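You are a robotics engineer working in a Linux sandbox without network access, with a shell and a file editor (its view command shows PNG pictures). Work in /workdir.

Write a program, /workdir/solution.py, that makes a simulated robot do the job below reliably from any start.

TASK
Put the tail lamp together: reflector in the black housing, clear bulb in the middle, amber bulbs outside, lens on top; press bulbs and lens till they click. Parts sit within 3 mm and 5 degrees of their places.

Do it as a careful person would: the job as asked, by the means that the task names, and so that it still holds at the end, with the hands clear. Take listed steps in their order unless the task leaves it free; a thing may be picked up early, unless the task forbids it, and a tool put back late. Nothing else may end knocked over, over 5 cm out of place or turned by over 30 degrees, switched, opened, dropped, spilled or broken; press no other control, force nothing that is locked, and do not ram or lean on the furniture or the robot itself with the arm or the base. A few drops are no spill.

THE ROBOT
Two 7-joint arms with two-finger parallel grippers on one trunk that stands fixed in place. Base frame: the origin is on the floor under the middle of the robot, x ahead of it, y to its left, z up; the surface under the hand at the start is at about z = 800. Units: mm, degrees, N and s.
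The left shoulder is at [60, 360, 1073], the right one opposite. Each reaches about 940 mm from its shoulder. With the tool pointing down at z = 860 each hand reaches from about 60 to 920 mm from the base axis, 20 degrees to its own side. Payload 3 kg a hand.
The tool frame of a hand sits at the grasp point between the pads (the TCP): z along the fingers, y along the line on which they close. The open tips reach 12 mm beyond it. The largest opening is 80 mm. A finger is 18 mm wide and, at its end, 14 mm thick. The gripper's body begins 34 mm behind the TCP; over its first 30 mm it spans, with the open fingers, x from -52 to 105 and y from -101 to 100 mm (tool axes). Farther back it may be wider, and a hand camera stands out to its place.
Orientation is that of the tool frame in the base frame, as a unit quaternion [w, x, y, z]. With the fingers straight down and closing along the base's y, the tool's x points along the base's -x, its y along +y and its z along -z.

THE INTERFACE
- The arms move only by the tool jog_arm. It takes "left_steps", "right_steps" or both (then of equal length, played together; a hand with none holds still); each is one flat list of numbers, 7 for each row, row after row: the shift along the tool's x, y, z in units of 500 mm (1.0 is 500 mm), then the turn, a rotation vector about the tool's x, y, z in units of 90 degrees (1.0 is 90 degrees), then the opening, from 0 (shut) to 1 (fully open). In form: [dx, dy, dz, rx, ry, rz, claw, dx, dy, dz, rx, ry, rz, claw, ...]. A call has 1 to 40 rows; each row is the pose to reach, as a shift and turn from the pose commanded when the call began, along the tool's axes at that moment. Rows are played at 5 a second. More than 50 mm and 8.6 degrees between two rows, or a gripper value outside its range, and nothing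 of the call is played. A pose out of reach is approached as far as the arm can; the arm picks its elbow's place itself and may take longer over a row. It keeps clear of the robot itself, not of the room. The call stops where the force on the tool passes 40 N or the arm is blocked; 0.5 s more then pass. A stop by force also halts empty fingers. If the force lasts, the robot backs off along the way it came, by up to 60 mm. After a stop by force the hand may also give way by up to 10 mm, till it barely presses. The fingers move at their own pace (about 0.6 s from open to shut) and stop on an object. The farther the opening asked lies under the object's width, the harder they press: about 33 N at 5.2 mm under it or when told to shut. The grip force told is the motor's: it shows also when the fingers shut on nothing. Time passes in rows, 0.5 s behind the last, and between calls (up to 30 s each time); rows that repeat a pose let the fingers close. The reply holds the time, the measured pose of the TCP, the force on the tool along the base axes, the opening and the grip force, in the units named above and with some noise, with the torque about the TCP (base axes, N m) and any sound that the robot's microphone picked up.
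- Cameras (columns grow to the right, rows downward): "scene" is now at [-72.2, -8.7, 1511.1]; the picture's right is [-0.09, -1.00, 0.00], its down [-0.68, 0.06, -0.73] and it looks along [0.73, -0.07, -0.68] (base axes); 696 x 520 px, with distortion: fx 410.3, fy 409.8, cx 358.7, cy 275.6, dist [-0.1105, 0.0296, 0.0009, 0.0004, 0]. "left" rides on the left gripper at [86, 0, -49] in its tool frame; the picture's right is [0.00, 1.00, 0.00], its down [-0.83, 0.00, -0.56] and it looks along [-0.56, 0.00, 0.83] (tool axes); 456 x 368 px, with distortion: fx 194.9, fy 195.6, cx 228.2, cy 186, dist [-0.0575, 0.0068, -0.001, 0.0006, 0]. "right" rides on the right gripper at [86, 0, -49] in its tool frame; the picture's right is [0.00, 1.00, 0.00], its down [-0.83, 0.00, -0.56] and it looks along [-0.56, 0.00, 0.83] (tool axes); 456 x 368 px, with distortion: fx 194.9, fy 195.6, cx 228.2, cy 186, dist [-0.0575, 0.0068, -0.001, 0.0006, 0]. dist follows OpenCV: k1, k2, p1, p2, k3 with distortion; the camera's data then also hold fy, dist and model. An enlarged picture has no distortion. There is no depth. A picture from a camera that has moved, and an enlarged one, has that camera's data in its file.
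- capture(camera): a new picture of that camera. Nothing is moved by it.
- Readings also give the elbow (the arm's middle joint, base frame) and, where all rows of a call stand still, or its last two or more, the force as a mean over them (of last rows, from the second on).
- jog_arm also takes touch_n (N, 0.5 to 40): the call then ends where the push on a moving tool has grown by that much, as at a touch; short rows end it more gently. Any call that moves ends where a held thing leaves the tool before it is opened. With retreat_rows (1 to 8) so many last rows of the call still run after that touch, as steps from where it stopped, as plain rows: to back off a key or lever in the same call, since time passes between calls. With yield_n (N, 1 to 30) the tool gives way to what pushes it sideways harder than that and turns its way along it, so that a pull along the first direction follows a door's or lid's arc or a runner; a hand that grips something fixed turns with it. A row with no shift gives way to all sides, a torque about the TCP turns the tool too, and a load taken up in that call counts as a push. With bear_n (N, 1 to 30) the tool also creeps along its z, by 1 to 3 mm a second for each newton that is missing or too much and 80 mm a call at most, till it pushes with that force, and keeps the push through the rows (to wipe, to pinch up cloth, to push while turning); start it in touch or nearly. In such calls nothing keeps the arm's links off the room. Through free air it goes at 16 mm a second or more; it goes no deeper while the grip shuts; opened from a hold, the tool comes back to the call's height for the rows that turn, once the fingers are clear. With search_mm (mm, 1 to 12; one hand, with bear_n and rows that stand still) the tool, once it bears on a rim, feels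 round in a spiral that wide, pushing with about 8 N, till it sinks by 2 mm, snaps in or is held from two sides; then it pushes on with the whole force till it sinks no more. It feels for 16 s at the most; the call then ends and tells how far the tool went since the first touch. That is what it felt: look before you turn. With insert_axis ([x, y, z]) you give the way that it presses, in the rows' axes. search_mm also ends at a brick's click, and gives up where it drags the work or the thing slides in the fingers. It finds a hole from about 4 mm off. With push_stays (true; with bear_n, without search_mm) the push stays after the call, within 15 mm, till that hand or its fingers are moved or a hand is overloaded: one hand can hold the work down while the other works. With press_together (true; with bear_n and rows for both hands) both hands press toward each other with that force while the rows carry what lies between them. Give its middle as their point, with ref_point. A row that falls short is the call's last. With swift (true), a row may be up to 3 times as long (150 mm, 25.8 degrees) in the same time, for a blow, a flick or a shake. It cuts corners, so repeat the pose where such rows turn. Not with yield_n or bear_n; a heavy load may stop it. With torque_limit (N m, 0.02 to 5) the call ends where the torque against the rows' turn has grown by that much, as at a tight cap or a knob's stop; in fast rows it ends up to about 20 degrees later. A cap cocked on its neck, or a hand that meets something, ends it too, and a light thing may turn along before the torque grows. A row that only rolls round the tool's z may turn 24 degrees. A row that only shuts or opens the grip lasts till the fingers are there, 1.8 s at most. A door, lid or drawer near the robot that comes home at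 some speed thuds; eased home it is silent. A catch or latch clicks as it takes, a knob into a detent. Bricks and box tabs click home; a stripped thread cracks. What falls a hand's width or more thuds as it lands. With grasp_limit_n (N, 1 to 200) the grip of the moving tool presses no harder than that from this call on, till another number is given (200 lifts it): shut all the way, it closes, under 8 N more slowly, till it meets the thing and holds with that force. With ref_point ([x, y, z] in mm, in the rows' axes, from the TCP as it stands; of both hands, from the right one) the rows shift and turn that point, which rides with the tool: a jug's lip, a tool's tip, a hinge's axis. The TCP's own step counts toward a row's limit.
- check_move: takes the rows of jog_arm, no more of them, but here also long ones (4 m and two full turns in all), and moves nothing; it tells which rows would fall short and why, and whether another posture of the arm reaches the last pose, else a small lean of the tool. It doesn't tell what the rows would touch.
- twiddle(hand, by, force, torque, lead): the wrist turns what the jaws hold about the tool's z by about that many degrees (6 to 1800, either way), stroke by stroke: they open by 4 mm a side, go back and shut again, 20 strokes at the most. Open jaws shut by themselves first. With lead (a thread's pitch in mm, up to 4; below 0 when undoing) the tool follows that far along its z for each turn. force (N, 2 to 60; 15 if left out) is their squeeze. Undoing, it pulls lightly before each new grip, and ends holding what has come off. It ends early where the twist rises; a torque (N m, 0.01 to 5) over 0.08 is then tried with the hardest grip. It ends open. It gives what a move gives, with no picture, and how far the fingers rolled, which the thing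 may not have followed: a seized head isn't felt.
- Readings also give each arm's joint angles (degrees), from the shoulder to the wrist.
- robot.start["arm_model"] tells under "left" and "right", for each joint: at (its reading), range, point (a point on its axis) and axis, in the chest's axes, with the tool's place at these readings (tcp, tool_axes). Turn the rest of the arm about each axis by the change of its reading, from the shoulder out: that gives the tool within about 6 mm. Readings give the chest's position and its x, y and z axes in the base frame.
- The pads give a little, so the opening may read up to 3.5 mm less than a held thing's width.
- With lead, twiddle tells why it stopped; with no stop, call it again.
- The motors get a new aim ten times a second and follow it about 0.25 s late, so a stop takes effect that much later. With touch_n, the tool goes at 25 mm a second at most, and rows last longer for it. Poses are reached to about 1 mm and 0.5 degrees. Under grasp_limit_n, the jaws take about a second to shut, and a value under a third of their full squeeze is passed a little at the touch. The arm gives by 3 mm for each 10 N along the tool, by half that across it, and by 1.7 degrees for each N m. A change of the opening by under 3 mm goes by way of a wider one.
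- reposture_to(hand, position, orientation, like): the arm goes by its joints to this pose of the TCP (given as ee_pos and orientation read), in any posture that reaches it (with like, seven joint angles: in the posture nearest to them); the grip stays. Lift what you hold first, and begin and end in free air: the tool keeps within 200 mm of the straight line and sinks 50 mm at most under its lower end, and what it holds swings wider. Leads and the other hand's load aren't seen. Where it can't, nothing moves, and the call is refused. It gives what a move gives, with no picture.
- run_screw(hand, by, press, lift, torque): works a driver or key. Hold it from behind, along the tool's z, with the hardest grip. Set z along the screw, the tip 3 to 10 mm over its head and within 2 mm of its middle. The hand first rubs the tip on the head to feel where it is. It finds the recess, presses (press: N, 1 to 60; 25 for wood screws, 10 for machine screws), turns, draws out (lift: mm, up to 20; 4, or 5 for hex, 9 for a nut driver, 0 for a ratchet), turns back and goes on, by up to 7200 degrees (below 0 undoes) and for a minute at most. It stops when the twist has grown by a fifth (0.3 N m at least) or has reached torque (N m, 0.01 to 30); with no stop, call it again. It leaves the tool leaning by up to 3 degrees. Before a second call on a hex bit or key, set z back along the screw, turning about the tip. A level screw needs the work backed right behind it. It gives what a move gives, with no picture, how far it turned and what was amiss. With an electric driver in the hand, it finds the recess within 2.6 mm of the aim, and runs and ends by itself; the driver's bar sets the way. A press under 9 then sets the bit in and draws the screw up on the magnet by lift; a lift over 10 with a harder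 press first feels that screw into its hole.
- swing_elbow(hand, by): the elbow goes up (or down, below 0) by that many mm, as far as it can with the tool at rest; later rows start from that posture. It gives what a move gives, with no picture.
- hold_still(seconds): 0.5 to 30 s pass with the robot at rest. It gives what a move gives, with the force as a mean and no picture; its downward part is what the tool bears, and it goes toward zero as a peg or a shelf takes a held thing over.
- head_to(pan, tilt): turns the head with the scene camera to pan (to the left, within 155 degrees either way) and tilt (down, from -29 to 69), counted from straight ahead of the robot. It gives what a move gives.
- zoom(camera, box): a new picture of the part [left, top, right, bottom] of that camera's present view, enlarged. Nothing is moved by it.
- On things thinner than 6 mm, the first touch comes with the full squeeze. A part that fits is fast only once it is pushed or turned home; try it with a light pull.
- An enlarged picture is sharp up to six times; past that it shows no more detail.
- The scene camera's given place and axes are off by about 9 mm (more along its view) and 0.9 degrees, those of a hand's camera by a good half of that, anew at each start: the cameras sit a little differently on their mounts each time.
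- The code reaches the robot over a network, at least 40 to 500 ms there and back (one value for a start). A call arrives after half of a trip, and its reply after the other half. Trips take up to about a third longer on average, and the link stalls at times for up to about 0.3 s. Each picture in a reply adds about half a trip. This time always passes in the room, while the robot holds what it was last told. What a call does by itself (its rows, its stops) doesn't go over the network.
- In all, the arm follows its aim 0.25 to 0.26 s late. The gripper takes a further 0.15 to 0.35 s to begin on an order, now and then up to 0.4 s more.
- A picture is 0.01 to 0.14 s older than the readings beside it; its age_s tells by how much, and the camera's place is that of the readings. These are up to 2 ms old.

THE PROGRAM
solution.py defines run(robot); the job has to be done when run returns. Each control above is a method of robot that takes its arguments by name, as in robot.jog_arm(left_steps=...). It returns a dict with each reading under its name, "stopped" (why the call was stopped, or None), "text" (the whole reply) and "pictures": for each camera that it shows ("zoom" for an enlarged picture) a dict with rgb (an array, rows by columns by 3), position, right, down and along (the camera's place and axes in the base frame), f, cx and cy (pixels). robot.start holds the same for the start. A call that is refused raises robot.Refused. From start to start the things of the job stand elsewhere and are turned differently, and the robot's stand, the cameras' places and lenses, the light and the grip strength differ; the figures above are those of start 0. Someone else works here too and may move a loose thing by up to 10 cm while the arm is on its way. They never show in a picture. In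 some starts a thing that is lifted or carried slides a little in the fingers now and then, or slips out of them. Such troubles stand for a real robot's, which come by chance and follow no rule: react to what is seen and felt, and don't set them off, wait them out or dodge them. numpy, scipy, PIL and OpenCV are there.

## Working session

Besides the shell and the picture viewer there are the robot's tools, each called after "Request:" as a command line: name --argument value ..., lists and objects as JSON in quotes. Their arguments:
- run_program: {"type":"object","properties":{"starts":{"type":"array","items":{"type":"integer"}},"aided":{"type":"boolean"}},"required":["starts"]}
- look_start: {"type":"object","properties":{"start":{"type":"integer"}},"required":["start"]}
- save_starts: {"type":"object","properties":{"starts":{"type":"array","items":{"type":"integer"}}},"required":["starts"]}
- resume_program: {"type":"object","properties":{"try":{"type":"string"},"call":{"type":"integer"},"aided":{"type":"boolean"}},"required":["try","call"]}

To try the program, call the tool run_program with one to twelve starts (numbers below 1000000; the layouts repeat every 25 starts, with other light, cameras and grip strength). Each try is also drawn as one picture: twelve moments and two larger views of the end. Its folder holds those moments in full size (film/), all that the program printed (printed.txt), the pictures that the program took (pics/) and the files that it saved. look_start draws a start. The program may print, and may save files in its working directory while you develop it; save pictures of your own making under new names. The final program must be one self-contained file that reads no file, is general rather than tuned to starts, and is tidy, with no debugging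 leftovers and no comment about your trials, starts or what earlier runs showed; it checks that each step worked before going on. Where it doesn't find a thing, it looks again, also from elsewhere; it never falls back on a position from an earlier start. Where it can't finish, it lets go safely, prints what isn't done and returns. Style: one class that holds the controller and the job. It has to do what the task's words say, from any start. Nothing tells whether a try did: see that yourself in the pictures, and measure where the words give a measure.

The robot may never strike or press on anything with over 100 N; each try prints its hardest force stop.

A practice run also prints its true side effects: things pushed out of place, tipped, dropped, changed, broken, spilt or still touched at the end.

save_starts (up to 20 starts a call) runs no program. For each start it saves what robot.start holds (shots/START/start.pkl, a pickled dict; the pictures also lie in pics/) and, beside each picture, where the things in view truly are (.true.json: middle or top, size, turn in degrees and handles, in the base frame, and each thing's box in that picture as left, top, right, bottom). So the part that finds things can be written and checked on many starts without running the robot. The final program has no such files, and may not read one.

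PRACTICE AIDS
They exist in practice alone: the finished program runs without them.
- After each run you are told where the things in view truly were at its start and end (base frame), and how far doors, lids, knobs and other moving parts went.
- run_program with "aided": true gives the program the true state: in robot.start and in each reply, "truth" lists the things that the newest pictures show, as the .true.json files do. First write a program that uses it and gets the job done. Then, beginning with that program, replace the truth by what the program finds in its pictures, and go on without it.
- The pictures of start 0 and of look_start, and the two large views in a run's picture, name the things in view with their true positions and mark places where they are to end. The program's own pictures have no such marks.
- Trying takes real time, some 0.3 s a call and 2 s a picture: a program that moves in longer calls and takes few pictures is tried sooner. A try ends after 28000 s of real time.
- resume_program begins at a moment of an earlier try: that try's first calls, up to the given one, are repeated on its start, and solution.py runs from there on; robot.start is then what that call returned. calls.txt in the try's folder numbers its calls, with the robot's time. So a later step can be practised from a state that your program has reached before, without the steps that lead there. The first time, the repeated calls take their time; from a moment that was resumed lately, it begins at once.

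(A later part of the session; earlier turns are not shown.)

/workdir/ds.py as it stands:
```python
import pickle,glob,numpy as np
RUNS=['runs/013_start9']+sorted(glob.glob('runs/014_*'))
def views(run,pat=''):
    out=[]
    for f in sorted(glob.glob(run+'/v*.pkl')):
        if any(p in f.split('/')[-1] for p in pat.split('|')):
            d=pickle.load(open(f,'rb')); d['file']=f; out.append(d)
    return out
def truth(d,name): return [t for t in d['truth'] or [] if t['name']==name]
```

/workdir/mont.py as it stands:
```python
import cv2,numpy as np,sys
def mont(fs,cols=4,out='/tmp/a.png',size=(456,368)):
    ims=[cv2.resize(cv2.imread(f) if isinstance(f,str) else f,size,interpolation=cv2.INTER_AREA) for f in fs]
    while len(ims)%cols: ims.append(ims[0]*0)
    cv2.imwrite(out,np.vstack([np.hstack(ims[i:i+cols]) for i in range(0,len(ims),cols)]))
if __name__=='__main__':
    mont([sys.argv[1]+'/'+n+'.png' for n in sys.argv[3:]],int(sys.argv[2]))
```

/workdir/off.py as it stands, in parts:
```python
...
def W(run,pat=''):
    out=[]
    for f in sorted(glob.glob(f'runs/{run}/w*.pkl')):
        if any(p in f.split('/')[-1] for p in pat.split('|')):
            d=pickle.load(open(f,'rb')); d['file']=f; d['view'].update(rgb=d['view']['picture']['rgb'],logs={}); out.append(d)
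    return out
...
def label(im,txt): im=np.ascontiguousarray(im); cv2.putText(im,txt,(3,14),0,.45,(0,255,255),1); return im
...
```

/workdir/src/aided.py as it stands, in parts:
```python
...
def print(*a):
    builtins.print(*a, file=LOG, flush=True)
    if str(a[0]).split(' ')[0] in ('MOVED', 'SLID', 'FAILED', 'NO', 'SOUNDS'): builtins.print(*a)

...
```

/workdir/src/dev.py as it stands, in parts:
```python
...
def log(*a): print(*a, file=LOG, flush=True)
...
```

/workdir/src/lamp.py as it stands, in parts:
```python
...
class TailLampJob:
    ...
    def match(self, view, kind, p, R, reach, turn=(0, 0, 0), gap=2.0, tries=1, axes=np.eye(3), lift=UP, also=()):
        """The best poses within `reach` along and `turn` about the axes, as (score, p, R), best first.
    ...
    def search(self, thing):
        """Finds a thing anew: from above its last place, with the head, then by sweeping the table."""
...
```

Request:
run_program --starts '[244,246,248,251]' --aided true

```text
start 244: the program ran to its end; ended at 913 s after 372 calls; force stops 0; side effects: none; picture: runs/037_start244/film.png
truly, at the start (base frame, mm): tail lamp housing middle [754.0, -105.0, 812.0], turned -102.0 degrees; lamp reflector middle [644.0, 70.0, 813.0], turned -76.0 degrees; amber bulb middle [752.0, 77.0, 830.0], turned -104.0 degrees; clear bulb middle [741.0, 34.0, 830.0], turned -104.0 degrees; amber bulb middle [763.0, 119.0, 830.0], turned -104.0 degrees; tail lamp lens middle [642.0, -114.0, 815.0], turned -86.0 degrees; new spark plug middle [890.0, -253.0, 810.0], turned -82.0 degrees; used spark plug middle [890.0, -201.0, 810.0], turned -102.0 degrees; battery pack latch middle [895.0, -450.0, 831.0], turned to -0.0 degrees (shut 0.0, open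 14.0); blue rag middle [916.0, -342.0, 803.0], its own corners [[844.0, -286.0, 803.0], [864.0, -414.0, 803.0], [990.0, -398.0, 805.0], [971.0, -270.0, 804.0]], 100% lying open; bulb block middle [752.0, 77.0, 809.0], turned -104.0 degrees
truly, at the end (base frame, mm): tail lamp housing middle [755.0, -105.0, 812.0], turned -102.0 degrees; lamp reflector middle [756.0, -104.0, 821.0], turned -102.0 degrees; amber bulb middle [752.0, 77.0, 830.0], turned -104.0 degrees; clear bulb middle [640.0, -54.0, 851.0], turned -2.0 degrees; amber bulb middle [763.0, 119.0, 830.0], turned -104.0 degrees; tail lamp lens middle [642.0, -114.0, 815.0], turned -86.0 degrees
truly, parts that move: battery pack latch turns from 0 (shut) to 14 (open) degrees: -0 at the start, -0 to -0 on the way, -0 at the end; spark plug tester button slides from 0 (shut) to 3 (open) mm: -0 at the start, -0 to -0 on the way, -0 at the end; vice jaw slides from 0 (shut) to 60 (open) mm: 36 at the start, 36 to 36 on the way, 36 at the end; vice handle turns from 0 (shut) to 5400 (open) degrees: 3240 at the start, 3240 to 3240 on the way, 3240 at the end; contact arm of the spark plug tester turns from 0 (shut) to 108 (open) degrees: 108 at the start, 108 to 108 on the way, 108 at the end
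Stopped: the clear was not found. Not fitted: clear, amber, amber, lens
['DROP clear entry', 'found [ 742. -103.  835.] tilt 30 T([746.0, -103.0, 831.0], 31)', 'transfer clear p0 w20 moved 199', 'found [645.  69. 812.] tilt 88 T([649.0, 72.0, 810.0], 90)', 'search lens', 'transfer clear p-90 w20 moved 0', 'stands False', 'found [626. 138. 811.] tilt 103 T([624.0, 140.0, 810.0], 90)', 'transfer clear p0 w41 moved 71', 'found [646.  73. 812.] tilt 107 T([643.0, 71.0, 810.0], 90)', 'search lens', 'transfer clear p-90 w20 moved 123', 'stands False', 'found [ 725. -160.  831.] tilt 66 T([640.0, -54.0, 851.0], 0)', 'transfer clear p0 w20 moved 0', 'found [ 895. -254.  820.] tilt 31 T([640.0, -54.0, 851.0], 0)', 'stands False', 'transfer clear p30 w20 moved 0', 'found [ 892. -247.  812.] tilt 67 T([640.0, -54.0, 851.0], 0)', 'transfer clear p0 w41 moved 1', 'found [ 900. -247.  820.] tilt 11 T([640.0, -54.0, 851.0], 0)', 'stands False', 'transfer clear p-30 w20 moved 0', 'search clear', 'search lamp', 'search clear', 'search clear', 'search clear', 'search clear', 'search clear', 'search clear', 'search clear', 'search clear', 'REACH', 'REACH', 'search clear', 'REACH', 'REACH', 'REACH'] t=913 cpu=359 pics=123

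start 246: the program ran to its end; ended at 878 s after 468 calls; force stops 0; side effects: none; picture: runs/037_start246/film.png
truly, at the start (base frame, mm): tail lamp housing middle [711.0, -161.0, 812.0], turned -80.0 degrees; lamp reflector middle [631.0, 87.0, 813.0], turned 81.0 degrees; amber bulb middle [770.0, 109.0, 830.0], turned -88.0 degrees; clear bulb middle [772.0, 65.0, 830.0], turned -88.0 degrees; amber bulb middle [769.0, 153.0, 830.0], turned -88.0 degrees; tail lamp lens middle [590.0, -143.0, 815.0], turned -83.0 degrees; new spark plug middle [840.0, -253.0, 810.0], turned -82.0 degrees; battery pack latch middle [845.0, -450.0, 831.0], turned to -0.0 degrees (shut 0.0, open 14.0); used spark plug middle [840.0, -201.0, 810.0], turned -102.0 degrees; blue rag middle [866.0, -342.0, 803.0], its own corners [[794.0, -286.0, 803.0], [814.0, -414.0, 803.0], [940.0, -398.0, 805.0], [921.0, -270.0, 804.0]], 100% lying open; bulb block middle [770.0, 109.0, 809.0], turned -88.0 degrees; battery pack middle [900.0, -450.0, 822.0], turned -90.0 degrees; wire brush middle [930.0, -150.0, 820.0], turned -87.0 degrees; gearbox cover middle [847.0, -561.0, 807.0], turned -86.0 degrees; long engine bolt middle [839.0, -60.0, 808.0], turned -80.0 degrees
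truly, at the end (base frame, mm): tail lamp housing middle [711.0, -164.0, 812.0], turned -80.0 degrees; lamp reflector middle [711.0, -164.0, 821.0], turned 100.0 degrees; amber bulb middle [719.0, -213.0, 829.0], turned -80.0 degrees; clear bulb middle [711.0, -164.0, 829.0], turned -81.0 degrees; amber bulb middle [703.0, -115.0, 829.0], turned -79.0 degrees; tail lamp lens middle [711.0, -164.0, 840.0], turned -80.0 degrees
truly, parts that move: battery pack latch turns from 0 (shut) to 14 (open) degrees: -0 at the start, -0 to -0 on the way, -0 at the end; spark plug tester button slides from 0 (shut) to 3 (open) mm: -0 at the start, -0 to -0 on the way, -0 at the end; vice jaw slides from 0 (shut) to 60 (open) mm: 36 at the start, 36 to 36 on the way, 36 at the end; contact arm of the spark plug tester turns from 0 (shut) to 108 (open) degrees: 108 at the start, 108 to 108 on the way, 108 at the end; vice handle turns from 0 (shut) to 5400 (open) degrees: 3240 at the start, 3240 to 3240 on the way, 3240 at the end
The tail lamp is together.
['DROP clear travel', 'found [746. -27. 824.] tilt 0 T([747.0, -26.0, 821.0], 0)', 'stands True', 'search lamp', 'slid clear', 'DROP amber travel', 'found [750.  16. 825.] tilt 2 T([751.0, 16.0, 821.0], 0)', 'stands False', 'transfer amber p-10 w20 moved 138', 'found [632.  88. 825.] tilt 2 T([633.0, 88.0, 820.0], 0)', 'stands False', 'transfer amber p0 w20 moved 4', 'found [628.  86. 825.] tilt 2 T([628.0, 87.0, 821.0], 0)', 'stands False', 'transfer amber p0 w20 moved 1', 'found [628.  86. 824.] tilt 2 T([629.0, 86.0, 821.0], 0)', 'stands False', 'transfer amber p0 w20 moved 3', 'found [628.  87. 824.] tilt 2 T([629.0, 88.0, 821.0], 0)', 'stands False', 'transfer amber p0 w20 moved 1', 'found [628.  88. 825.] tilt 0 T([629.0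, 89.0, 821.0], 0)', 'stands True', 'search lamp', 'DROP amber travel', 'found [752.  83. 839.] tilt 3 T([751.0, 83.0, 838.0], 0)', 'stands True', 'search lamp', 'slid amber', 'retry amber', 'retry amber', 'slid amber'] t=878 cpu=244 pics=135

start 248: the program ran to its end; ended at 944 s after 305 calls; force stops 0; side effects: none; picture: runs/037_start248/film.png
truly, at the start (base frame, mm): tail lamp housing middle [769.0, -21.0, 812.0], turned -80.0 degrees; lamp reflector middle [643.0, 105.0, 813.0], turned -113.0 degrees; amber bulb middle [772.0, 156.0, 830.0], turned -59.0 degrees; clear bulb middle [795.0, 118.0, 830.0], turned -59.0 degrees; amber bulb middle [749.0, 193.0, 830.0], turned -59.0 degrees; tail lamp lens middle [636.0, -131.0, 815.0], turned -97.0 degrees; new spark plug middle [890.0, -203.0, 810.0], turned -82.0 degrees; used spark plug middle [890.0, -151.0, 810.0], turned -102.0 degrees; blue rag middle [916.0, -292.0, 803.0], its own corners [[844.0, -236.0, 803.0], [864.0, -364.0, 803.0], [990.0, -348.0, 805.0], [971.0, -220.0, 804.0]], 100% lying open; long engine bolt middle [889.0, -10.0, 808.0], turned -80.0 degrees; battery pack latch middle [895.0, -400.0, 831.0], turned to -0.0 degrees (shut 0.0, open 14.0); wire brush middle [980.0, -100.0, 820.0], turned -87.0 degrees
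truly, at the end (base frame, mm): tail lamp housing middle [769.0, -23.0, 812.0], turned -80.0 degrees; lamp reflector middle [769.0, -24.0, 821.0], turned -80.0 degrees; amber bulb middle [772.0, 156.0, 830.0], turned -59.0 degrees; clear bulb middle [760.0, -29.0, 832.0], turned -70.0 degrees; amber bulb middle [749.0, 193.0, 830.0], turned -59.0 degrees; tail lamp lens middle [636.0, -131.0, 815.0], turned -97.0 degrees
truly, parts that move: battery pack latch turns from 0 (shut) to 14 (open) degrees: -0 at the start, -0 to -0 on the way, -0 at the end; spark plug tester button slides from 0 (shut) to 3 (open) mm: -0 at the start, -0 to -0 on the way, -0 at the end; vice jaw slides from 0 (shut) to 60 (open) mm: 36 at the start, 36 to 36 on the way, 36 at the end; vice handle turns from 0 (shut) to 5400 (open) degrees: 3240 at the start, 3240 to 3240 on the way, 3240 at the end; contact arm of the spark plug tester turns from 0 (shut) to 108 (open) degrees: 108 at the start, 108 to 108 on the way, 108 at the end
Stopped: the clear was not found. Not fitted: clear, amber, amber, lens
['feel reflector', 'DROP clear hover', 'found [781. -32. 806.] tilt 113 T([760.0, -29.0, 832.0], 36)', 'transfer clear p10 w20 moved 1', 'found [757.  40. 838.] tilt 74 T([760.0, -29.0, 832.0], 37)', 'transfer clear p0 w20 moved 1', 'found nothing T([760.0, -29.0, 832.0], 37)', 'search clear', 'search lamp', 'search clear', 'search clear', 'search clear', 'search clear'] t=944 cpu=393 pics=123

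start 251: the program ran to its end; ended at 1052 s after 506 calls; force stops 0; side effects: none; picture: runs/037_start251/film.png
truly, at the start (base frame, mm): tail lamp housing middle [695.0, -226.0, 812.0], turned 84.0 degrees; lamp reflector middle [586.0, -62.0, 813.0], turned -91.0 degrees; amber bulb middle [752.0, -39.0, 830.0], turned -108.0 degrees; clear bulb middle [738.0, -81.0, 830.0], turned -108.0 degrees; amber bulb middle [765.0, 3.0, 830.0], turned -108.0 degrees; tail lamp lens middle [586.0, -258.0, 815.0], turned 102.0 degrees; bulb block middle [752.0, -39.0, 809.0], turned -108.0 degrees; used spark plug middle [840.0, -351.0, 810.0], turned -102.0 degrees; new spark plug middle [840.0, -403.0, 810.0], turned -82.0 degrees; vice jaw middle [950.0, 44.0, 868.0], slid to 36.0 (shut 0.0, open 60.0); long engine bolt middle [839.0, -210.0, 808.0], turned -80.0 degrees; vice handle middle [950.0, 53.0, 852.0], turned to 3240.0 degrees (shut 0.0, open 5400.0); blue rag middle [866.0, -492.0, 803.0], its own corners [[794.0, -436.0, 803.0], [814.0, -564.0, 803.0], [940.0, -548.0, 805.0], [921.0, -420.0, 804.0]], 100% lying open; wire brush middle [930.0, -300.0, 820.0], turned -87.0 degrees
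truly, at the end (base frame, mm): tail lamp housing middle [692.0, -223.0, 812.0], turned 86.0 degrees; lamp reflector middle [691.0, -222.0, 821.0], turned -94.0 degrees; amber bulb middle [688.0, -272.0, 829.0], turned -95.0 degrees; clear bulb middle [692.0, -223.0, 829.0], turned 86.0 degrees; amber bulb middle [693.0, -184.0, 827.0], turned 173.0 degrees; tail lamp lens middle [586.0, -258.0, 815.0], turned 102.0 degrees
truly, parts that move: vice jaw slides from 0 (shut) to 60 (open) mm: 36 at the start, 36 to 36 on the way, 36 at the end; vice handle turns from 0 (shut) to 5400 (open) degrees: 3240 at the start, 3240 to 3240 on the way, 3240 at the end; spark plug tester button slides from 0 (shut) to 3 (open) mm: -0 at the start, -0 to -0 on the way, -0 at the end; contact arm of the spark plug tester turns from 0 (shut) to 108 (open) degrees: 108 at the start, 108 to 108 on the way, 108 at the end
Stopped: the amber part could not be picked. Not fitted: amber, lens
['DROP clear entry', 'found [ 695. -231.  835.] tilt 12 T([696.0, -232.0, 831.0], 17)', 'transfer clear p0 w20 moved 205', 'found [571. -88. 811.] tilt 92 T([572.0, -84.0, 810.0], 90)', 'search lens', 'transfer clear p-90 w20 moved 107', 'stands True', 'search lamp', 'DROP amber travel', 'found nothing T([742.0, -70.0, 830.0], 0)', 'search amber', 'search lamp', 'DROP amber hover', 'found [ 701. -190.  829.] tilt 104 T([699.0, -189.0, 827.0], 92)', 'transfer amber p0 w20 moved 1', 'found [ 701. -190.  830.] tilt 109 T([699.0, -189.0, 827.0], 92)', 'transfer amber p0 w20 moved 1', 'found [ 701. -190.  829.] tilt 108 T([699.0, -189.0, 827.0], 92)', 'transfer amber p0 w20 moved 1', 'found [ 701. -189.  829.] tilt 108 T([699.0, -189.0, 827.0], 92)', 'transfer amber p0 w20 moved 1', 'found [ 701. -190.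  829.] tilt 104 T([699.0, -189.0, 827.0], 92)', 'transfer amber p0 w20 moved 0', 'found [ 701. -190.  830.] tilt 97 T([699.0, -189.0, 827.0], 92)', 'transfer amber p0 w20 moved 2', 'found [ 701. -190.  829.] tilt 98 T([699.0, -189.0, 827.0], 92)', 'transfer amber p0 w20 moved 2', 'found [ 701. -190.  829.] tilt 100 T([699.0, -190.0, 827.0], 92)', 'transfer amber p0 w20 moved 0', 'search amber', 'search lamp', 'search amber', 'search amber', 'search amber', 'search amber', 'search amber', 'search amber', 'search amber', 'search amber'] t=1052 cpu=341 pics=146
```

```bash
cd /workdir && for r in 244 246 248 251; do grep -A3 "^> stands" runs/037_start$r/log.txt | grep -E "stands|match" | cut -c1-120; done; grep -E "sight_bulb|TRUTH" runs/037_start248/log.txt | cut -c1-250 | head -24; python - <<'E'
from off import *
ims=[]
for run,pat,n in (('037_start244','stands',2),('037_start246','stands',3),('037_start248','find_fallen',6),('037_start251','stands',1)):
    for d in W(run,pat)[:n]:
        ims.append(label(cv2.resize(d['view']['rgb'][...,::-1].copy(),(456,368)),run[-3:]+' '+d['file'].split('/')[-1][1:-4]))
for d in W('037_start251','find_fallen:amber')[-4:]: ims.append(label(cv2.resize(d['view']['rgb'][...,::-1].copy(),(456,368)),run[-3:]+' '+d['file'].split('/')[-1][1:-4]))
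mont(ims,4,size=(456,368),out='/tmp/a.png')
E
```

```text
> stands (clear [650.44  67.34 817.9 ] 31)
    pic 38 recover_bulb:clear_stands:clear
      match clear (4, 4, 0) (0.11 [650.21  64.49 831.17] yaw-74.6) tilt0.0 []
> stands (clear [637.33 -52.66 853.5 ] 31)
    pic 48 recover_bulb:clear_stands:clear
      match clear (4, 4, 0) (0.42 [638.96 -53.89 831.17] yaw-2.6) tilt0.0 []
> stands (clear [ 894.85 -254.26  820.17] 0)
    pic 79 recover_bulb:clear_stands:clear
      match clear (4, 4, 0) (0.23 [ 898.15 -253.89  800.17] yaw-77.7) tilt0.0 []
> stands (clear [ 900.06 -247.49  820.17] 0)
    pic 88 recover_bulb:clear_stands:clear
      match clear (4, 4, 0) (0.17 [ 903.06 -250.81  800.17] yaw45.7) tilt0.0 []
> stands (clear [745.53 -27.32 824.18] 0)
    pic 30 recover_bulb:clear_stands:clear
      match clear (4, 4, 0) (0.73 [745.83 -27.17 799.64] yaw-84.7) tilt0.0 []
> stands (amber [750.3   15.79 824.71] 0)
    pic 51 recover_bulb:amber_stands:amber
      match amber (4, 4, 0) (0.42 [750.37  15.64 799.64] yaw-86.8) tilt0.0 []
> stands (amber [632.04  87.79 824.71] 0)
    pic 56 recover_bulb:amber_stands:amber
      match amber (4, 4, 0) (0.39 [631.96  87.56 799.64] yaw-68.7) tilt0.0 []
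> stands (amber [627.58  86.12 824.98] 0)
    pic 61 recover_bulb:amber_stands:amber
      match amber (4, 4, 0) (0.41 [627.5   85.9  799.64] yaw-6.4) tilt0.0 []
> stands (amber [627.74  86.06 823.63] 0)
    pic 66 recover_bulb:amber_stands:amber
      match amber (4, 4, 0) (0.43 [627.97  85.76 799.64] yaw-79.3) tilt0.0 []
> stands (amber [628.19  87.22 824.44] 0)
    pic 71 recover_bulb:amber_stands:amber
      match amber (4, 4, 0) (0.42 [628.49  87.   799.64] yaw0.5) tilt0.0 []
> stands (amber [627.9   88.31 824.98] 0)
    pic 76 recover_bulb:amber_stands:amber
      match amber (4, 4, 0) (0.46 [628.05  88.38 799.64] yaw21.8) tilt0.0 []
> stands (amber [752.18  82.98 838.71] 10)
    pic 106 recover_bulb:amber_stands:amber
      match amber (4, 4, 0) (0.53 [750.18  82.98 810.71] yaw84.7) tilt0.0 []
> stands (clear [ 572.05 -197.41  854.7 ] 31)
    pic 38 recover_bulb:clear_stands:clear
      match clear (4, 4, 0) (0.55 [ 571.75 -196.63  831.74] yaw67.7) tilt0.0 []
> sight_bulb (clear [753.6 -26.8 820. ] 120)
< sight_bulb ((0.54 [793.77 -53.4  832.58] yaw22.5) (0.53 [793.97 -67.91 844.72] yaw77.1) (0.52 [793.37 -54.18 827.9 ] yaw105.0) (0.49 [755.26 -33.01 821.25] yaw-32.0))
> sight_bulb (clear [793.77 -53.4  832.58] 21)
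< sight_bulb ((0.55 [781.4  -32.38 805.77] yaw-100.4))
   TRUTH [([760.0, -29.0, 832.0], 36)]
> sight_bulb (clear [777.9 -28.8 820. ] 120)
< sight_bulb ((0.56 [753.61 -26.54 838.68] yaw47.9) (0.53 [772.09  19.38 808.03] yaw-72.7) (0.49 [755.06 -36.36 835.65] yaw72.9))
> sight_bulb (clear [753.61 -26.54 838.68] 21)
< sight_bulb ()
> sight_bulb (clear [772.09  19.38 808.03] 21)
< sight_bulb ()
> sight_bulb (clear [755.06 -36.36 835.65] 21)
< sight_bulb ()
> sight_bulb (clear [777.9 -28.8 820. ] 120)
< sight_bulb ((0.52 [755.23 -35.12 828.71] yaw80.1) (0.51 [753.6  -25.93 838.87] yaw-67.1))
> sight_bulb (clear [755.23 -35.12 828.71] 21)
< sight_bulb ()
> sight_bulb (clear [753.6  -25.93 838.87] 21)
< sight_bulb ()
> sight_bulb (clear [927.9 -28.8 820. ] 120)
< sight_bulb ((0.56 [959.01  82.41 809.16] yaw-54.5) (0.49 [972.16   5.77 838.1 ] yaw-80.8))
> sight_bulb (clear [959.01  82.41 809.16] 21)
< sight_bulb ()
> sight_bulb (clear [972.16   5.77 838.1 ] 21)
```

View /tmp/a.png

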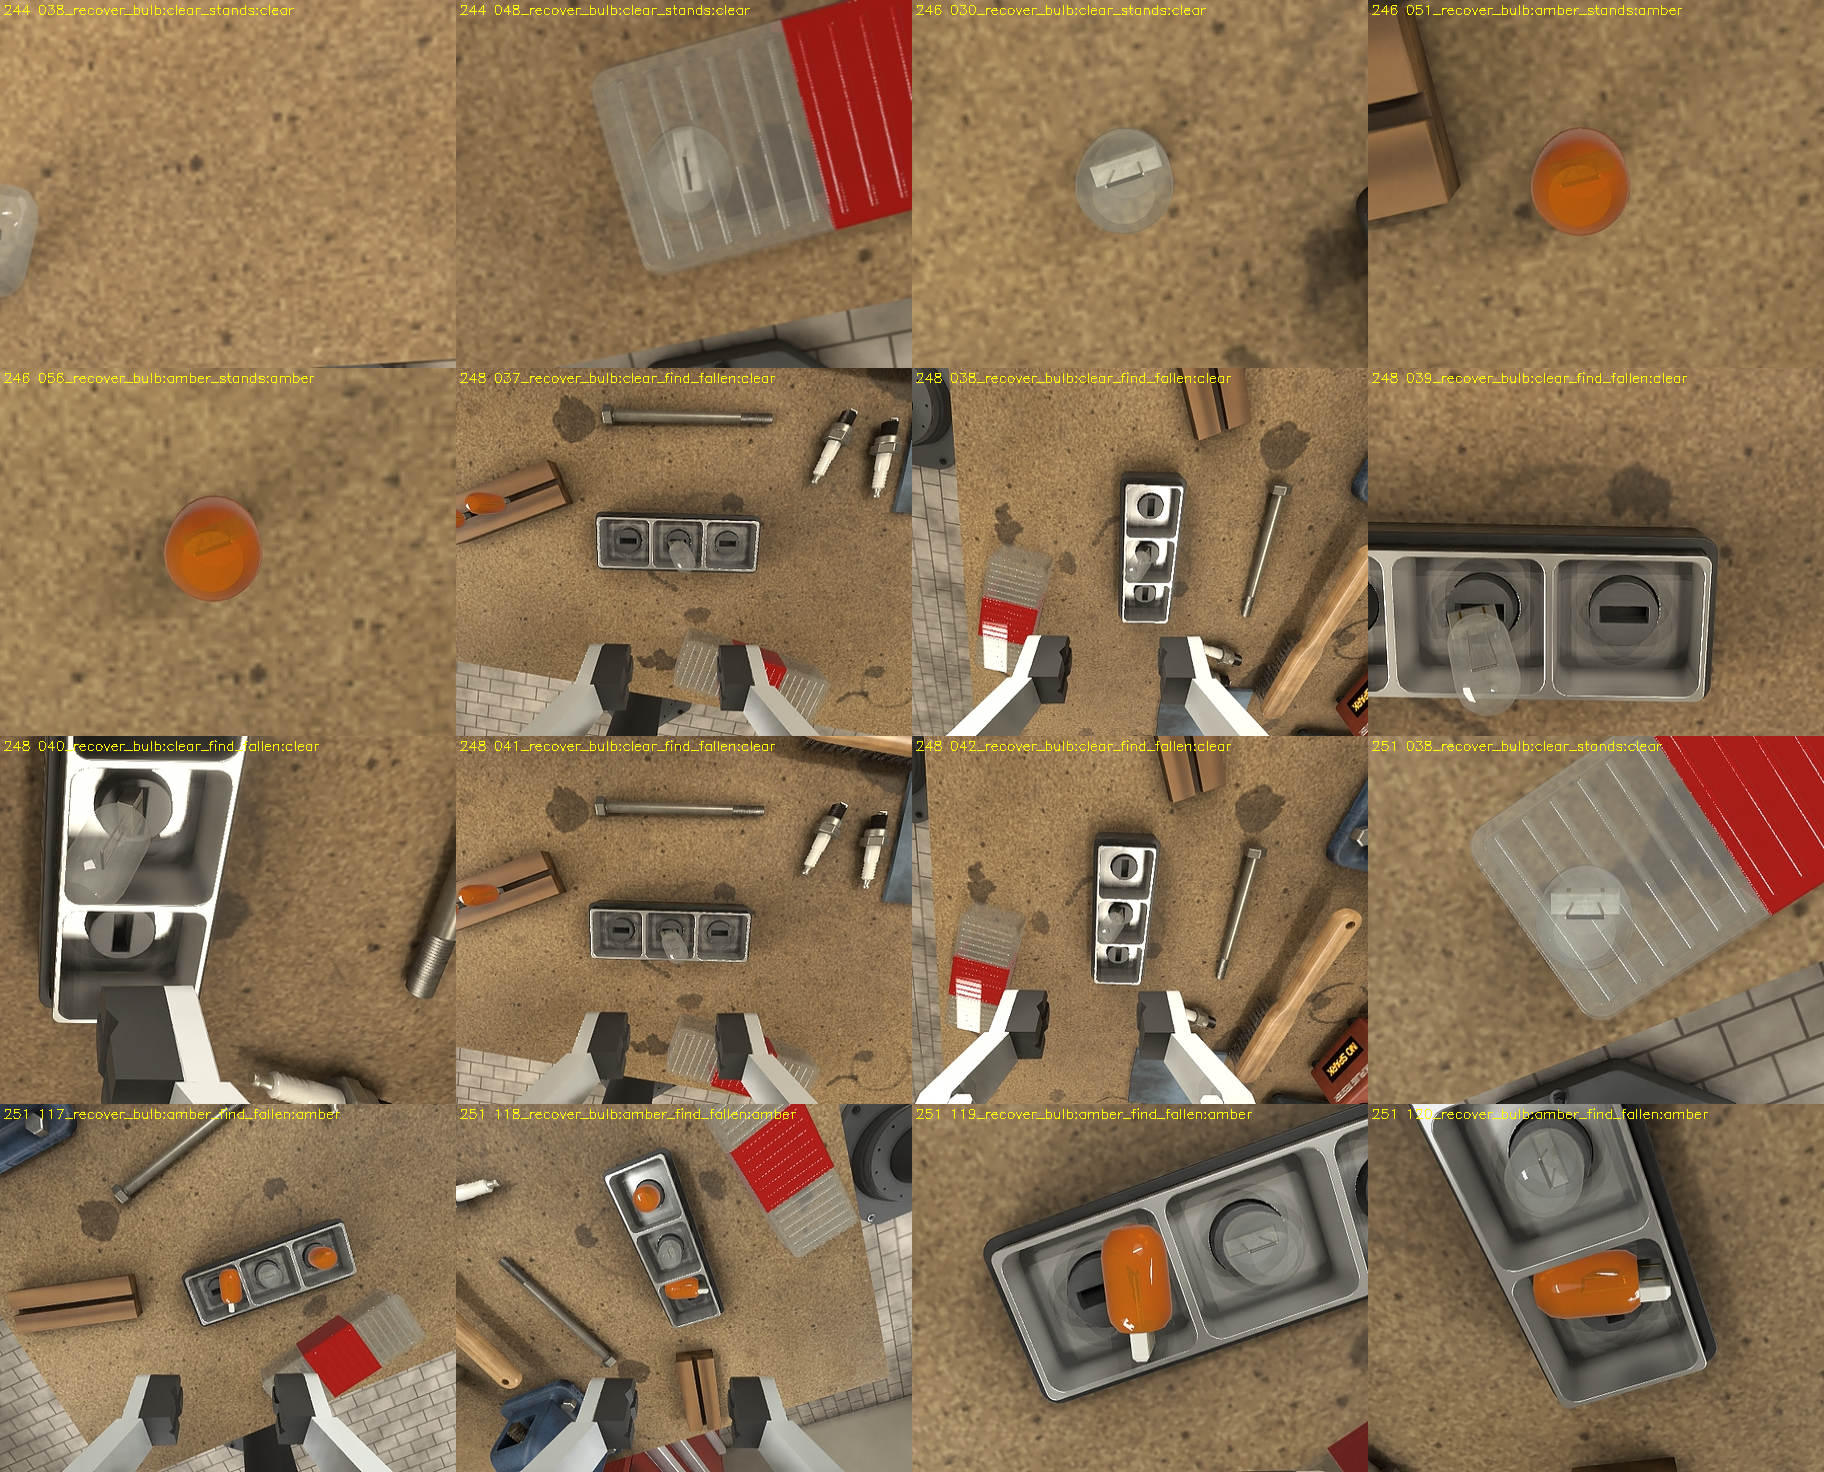

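```bash
cd /workdir && python - <<'E'
import glob,re,collections
C=collections.Counter(); N=collections.Counter(); starts=collections.defaultdict(set); allst=set()
for f in sorted(glob.glob('runs/0*/log.txt')):
    L=open(f).read().split('\n'); kind=None; run=f.split('/')[1]; st=run.split('start')[1]
    inj=any('DROP' in l for l in L); last=None
    for i,l in enumerate(L):
        m=re.match(r'> fit \((\w+)',l)
        if m: kind=m[1]; N[kind]+=1; allst.add(st)
        m=re.search(r' op ([\d.]+) ([\d.]+)',l)
        if 'the held th' in l and kind:
            print(run,kind,'inj' if inj else '',l[4:45],m[0]); C[kind]+=1; starts[kind].add(st)
print(N,C,dict(starts),len(allst))
E
grep -l "left the tool" runs/0{04,05,06,07,08,09,10,11,12,13,14,15,16,17,30}_*/calls.txt runs/0{04,05,06,07,08,09,10,11,12,13,14,15,16,17,30}_*/printed.txt 2>/dev/null | head; head -5 runs/030_start300/calls.txt
```

```text
018_start201 lens  277.4 r  [575.7, -213.2, 928.5] F [-0.1,   op 27.6 0.2
018_start212 reflector  91.6 r  [645.9, 30.2, 899.4] F [-0.2, -0.  op 21.2 0.1
018_start212 reflector  118.5 r  [621.8, 33.1, 890.0] F [-1.4, -0  op 28.4 0.1
018_start212 reflector  309.9 r {'touch_n': 4} [727.2, -150.2, 86  op 36.6 0.1
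018_start213 reflector  200.2 r  [693.3, -137.4, 920.2] F [1.7, 0  op 30.9 0.0
019_start212 reflector  77.6 r  [646.3, 33.3, 899.6] F [-0.8, 0.1  op 24.8 0.0
019_start212 reflector  184.2 r  [654.4, 27.9, 899.4] F [-0.9, -0  op 28.5 0.1
020_start212 reflector  80.7 r  [645.5, 32.0, 898.0] F [0.3, 0.5,  op 25.7 0.0
020_start219 lens  311.8 r  [620.4, -37.6, 894.3] F [-0.8, -  op 35.2 0.1
020_start220 lens  311.0 r  [638.5, -270.1, 898.2] F [-0.7,   op 27.9 0.0
022_start224 reflector  191.2 r  [534.7, -102.4, 938.2] F [-0.1,   op 33.3 0.1
023_start221 reflector  131.1 r  [629.9, -174.0, 927.5] F [0.3, -  op 30.6 0.1
024_start212 reflector  90.1 r  [613.9, -103.9, 927.2] F [-1.3, -  op 25.1 0.1
024_start212 reflector  122.8 r  [609.8, -113.4, 926.5] F [0.2, 0  op 28.9 0.2
026_start214 reflector inj 70.9 r  [669.5, -12.9, 899.5] F [0.3, -0.  op 18.3 0.1
026_start221 amber inj 769.1 r  [698.2, -216.1, 904.5] F [0.2, -  op 5.2 0.0
034_start245 reflector  67.2 r  [612.8, -257.2, 927.5] F [-1.0, 0  op 28.6 0.0
035_start245 reflector inj 172.1 r  [599.5, -81.8, 887.9] F [0.0, 0.  op 24.7 0.2
036_start253 reflector inj 68.4 r  [635.5, 85.5, 886.5] F [-0.2, -0.  op 13.8 0.0
036_start264 reflector inj 149.3 r  [680.9, -88.9, 885.5] F [2.2, 0.  op 4.3 0.2
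Counter({'amber': 103, 'reflector': 78, 'clear': 56, 'lens': 46}) Counter({'reflector': 16, 'lens': 3, 'amber': 1}) {'lens': {'219', '201', '220'}, 'reflector': {'214', '245', '264', '224', '221', '212', '253', '213'}, 'amber': {'221'}} 40
1 2.1 s jog_arm
2 4.1 s jog_arm
3 5.4 s head_to
4 5.6 s capture
5 6.0 s zoom
```

```bash
cd /workdir && python - <<'E'
import glob,re
for f in sorted(glob.glob('runs/03[1-9]*/log.txt')):
    L=open(f).read().split('\n')
    for i,l in enumerate(L):
        if l.startswith('< find_fallen'):
            j=i-1
            while not L[j].startswith('< sight_bulb'): j-=1
            k=j-1
            while not L[k].startswith('> find_fallen'): k-=1
            print(f[5:17],L[k][14:45],L[j][13:70],L[i+1][9:130])
E
```

```text
032_start241 (amber [ 733.87 -131.93  833.08 ((0.60 [ 732.97 -125.25  835.41] yaw25.0)) [('amber bulb', [733.0, -126.0, 831.0], 18), ('amber bulb', [771.0, 145.0, 830.0], 0)]
032_start241 (amber [607.2  -11.54 800.77] y ((0.52 [627.18  -7.29 812.34] yaw33.2)) [('amber bulb', [624.0, -10.0, 810.0], 90), ('amber bulb', [771.0, 145.0, 830.0], 0)]
032_start243 (clear [716.15 -98.11 864.21] y ((0.66 [713.1  -53.64 824.37] yaw53.4) (0.49 [712.73 -55. [('clear bulb', [714.0, -53.0, 821.0], 0)]
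032_start243 (amber [ 734.63 -131.87  863.66 ((0.59 [722.66 -49.26 823.95] yaw89.5)) [('amber bulb', [724.0, -49.0, 821.0], 0), ('amber bulb', [711.0, 112.0, 830.0], 0)]
034_start241 (amber [ 735.13 -134.65  833.47 ((0.55 [ 736.73 -121.79  832.19] yaw89.4)) [('amber bulb', [736.0, -125.0, 831.0], 52), ('amber bulb', [771.0, 145.0, 830.0], 0)]
034_start241 (amber [608.4 -11.8 834.6] yaw1 ((0.49 [608.27  -3.   811.12] yaw52.6)) [('amber bulb', [605.0, -5.0, 810.0], 90), ('amber bulb', [771.0, 145.0, 830.0], 0)]
034_start241 (amber [ 631.4 -133.3  858.8] y ((0.54 [ 639.05 -136.51  855.63] yaw20.6)) [('amber bulb', [639.0, -137.0, 851.0], 0), ('amber bulb', [771.0, 145.0, 830.0], 0)]
034_start244 (clear [ 754.64 -105.16  839.37 ((0.55 [ 751.33 -115.38  832.74] yaw3.9)) [('clear bulb', [753.0, -113.0, 830.0], 36)]
034_start244 (clear [641.9  70.4 838.3] yaw7 ((0.56 [645.6   79.76 810.13] yaw54.1)) [('clear bulb', [644.0, 78.0, 810.0], 90)]
034_start244 (clear [620.9 -51.9 856.9] yaw7 ((0.47 [ 726.18 -162.38  832.83] yaw-11.5)) [('clear bulb', [628.0, -54.0, 851.0], 0)]
034_start244 (clear [ 726.  -165.9  846.2] y ((0.47 [619.57 -76.23 827.59] yaw72.8)) [('clear bulb', [628.0, -54.0, 851.0], 0)]
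037_start244 (clear [ 756.12 -106.54  841.08 ((0.60 [ 742.45 -103.15  835.1 ] yaw-101.1) (0.55 [ 743.3 [([746.0, -103.0, 831.0], 31)]
037_start244 (clear [642.7  71.2 834.2]) ((0.70 [644.86  69.14 811.7 ] yaw-145.2) (0.61 [652.34  7 [([649.0, 72.0, 810.0], 90)]
037_start244 (clear [644.7  69.1 817.9]) ((0.73 [626.43 137.84 810.73] yaw-21.2)) [([624.0, 140.0, 810.0], 90)]
037_start244 (clear [642.5  70.1 816.3]) ((0.73 [645.74  72.72 811.52] yaw34.7) (0.61 [646.56  70. [([643.0, 71.0, 810.0], 90)]
037_start244 (clear [631.6 -50.9 853.5]) ((0.54 [ 725.33 -160.46  831.32] yaw29.4)) [([640.0, -54.0, 851.0], 0)]
037_start244 (clear [ 724.9 -163.   846.5]) ((0.55 [ 894.85 -254.26  820.17] yaw-6.3) (0.55 [ 882.96  [([640.0, -54.0, 851.0], 0)]
037_start244 (clear [ 887.2 -260.3  830.3]) ((0.55 [ 891.53 -247.47  812.05] yaw7.4)) [([640.0, -54.0, 851.0], 0)]
037_start244 (clear [ 893.3 -247.3  832.7]) ((0.55 [ 900.06 -247.49  820.17] yaw41.4)) [([640.0, -54.0, 851.0], 0)]
037_start246 (clear [736.72 -61.93 862.44]) ((0.69 [745.53 -27.32 824.18] yaw-22.5) (0.61 [745.45 -28 [([747.0, -26.0, 821.0], 0)]
037_start246 (amber [725.66 -72.6  864.26]) ((0.66 [750.3   15.79 824.71] yaw24.4)) [([751.0, 16.0, 821.0], 0), ([769.0, 153.0, 830.0], 0)]
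037_start246 (amber [630.7  86.8 838. ]) ((0.60 [632.04  87.79 824.71] yaw63.7)) [([633.0, 88.0, 820.0], 0), ([769.0, 153.0, 830.0], 0)]
037_start246 (amber [628.7  86.8 838.7]) ((0.61 [627.58  86.12 824.98] yaw20.6) (0.54 [628.03  85. [([628.0, 87.0, 821.0], 0), ([769.0, 153.0, 830.0], 0)]
037_start246 (amber [628.   86.7 839.3]) ((0.60 [627.74  86.06 823.63] yaw48.6)) [([629.0, 86.0, 821.0], 0), ([769.0, 153.0, 830.0], 0)]
037_start246 (amber [629.7  87.9 837.2]) ((0.61 [628.19  87.22 824.44] yaw16.9)) [([629.0, 88.0, 821.0], 0), ([769.0, 153.0, 830.0], 0)]
037_start246 (amber [628.   88.5 838.2]) ((0.61 [627.9   88.31 824.98] yaw114.4)) [([629.0, 89.0, 821.0], 0), ([769.0, 153.0, 830.0], 0)]
037_start246 (amber [737.78  19.15 864.79]) ((0.60 [752.18  82.98 838.71] yaw50.7)) [([719.0, -211.0, 829.0], 0), ([751.0, 83.0, 838.0], 0)]
037_start248 (clear [753.6  -26.8  863.83]) ((0.55 [781.4  -32.38 805.77] yaw-100.4)) [([760.0, -29.0, 832.0], 36)]
037_start248 (clear [777.9 -28.8 870.4]) ((0.54 [756.71  40.3  838.48] yaw158.6)) [([760.0, -29.0, 832.0], 37)]
037_start251 (clear [ 695.12 -225.08  832.84 ((0.67 [ 694.95 -231.41  835.03] yaw16.4) (0.67 [ 694.96  [([696.0, -232.0, 831.0], 17)]
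037_start251 (clear [583.3 -61.3 839.2]) ((0.77 [570.91 -87.63 811.29] yaw-99.4) (0.57 [573.16 -83 [([572.0, -84.0, 810.0], 90)]
037_start251 (amber [ 684.25 -176.21  862.47 ((0.62 [ 701.   -189.79  829.06] yaw58.0) (0.55 [ 698.6   [([692.0, -277.0, 829.0], 0), ([699.0, -189.0, 827.0], 92)]
037_start251 (amber [ 703.  -191.7  862.3]) ((0.61 [ 701.14 -189.71  829.82] yaw42.0) (0.61 [ 699.39  [([692.0, -277.0, 829.0], 0), ([699.0, -189.0, 827.0], 92)]
037_start251 (amber [ 703.4 -191.6  862.6]) ((0.62 [ 701.15 -189.65  828.86] yaw93.9) (0.55 [ 698.71  [([692.0, -277.0, 829.0], 0), ([699.0, -189.0, 827.0], 92)]
037_start251 (amber [ 702.6 -190.6  862.2]) ((0.61 [ 701.05 -189.33  829.44] yaw39.9) (0.55 [ 698.79  [([692.0, -277.0, 829.0], 0), ([699.0, -189.0, 827.0], 92)]
037_start251 (amber [ 703.5 -189.5  862.4]) ((0.63 [ 700.76 -189.82  829.06] yaw58.0) (0.56 [ 698.21  [([692.0, -278.0, 829.0], 0), ([699.0, -189.0, 827.0], 92)]
037_start251 (amber [ 702.5 -190.7  862.3]) ((0.61 [ 701.34 -190.34  830.01] yaw9.9) (0.56 [ 698.57 - [([692.0, -278.0, 829.0], 0), ([699.0, -189.0, 827.0], 92)]
037_start251 (amber [ 702.4 -192.4  862.1]) ((0.62 [ 701.38 -190.08  829.44] yaw-2.2) (0.54 [ 698.75  [([692.0, -278.0, 829.0], 0), ([699.0, -189.0, 827.0], 92)]
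037_start251 (amber [ 701.8 -188.3  859.6]) ((0.61 [ 701.45 -190.39  829.25] yaw15.0) (0.55 [ 702.87  [([692.0, -278.0, 829.0], 0), ([699.0, -190.0, 827.0], 92)]
```

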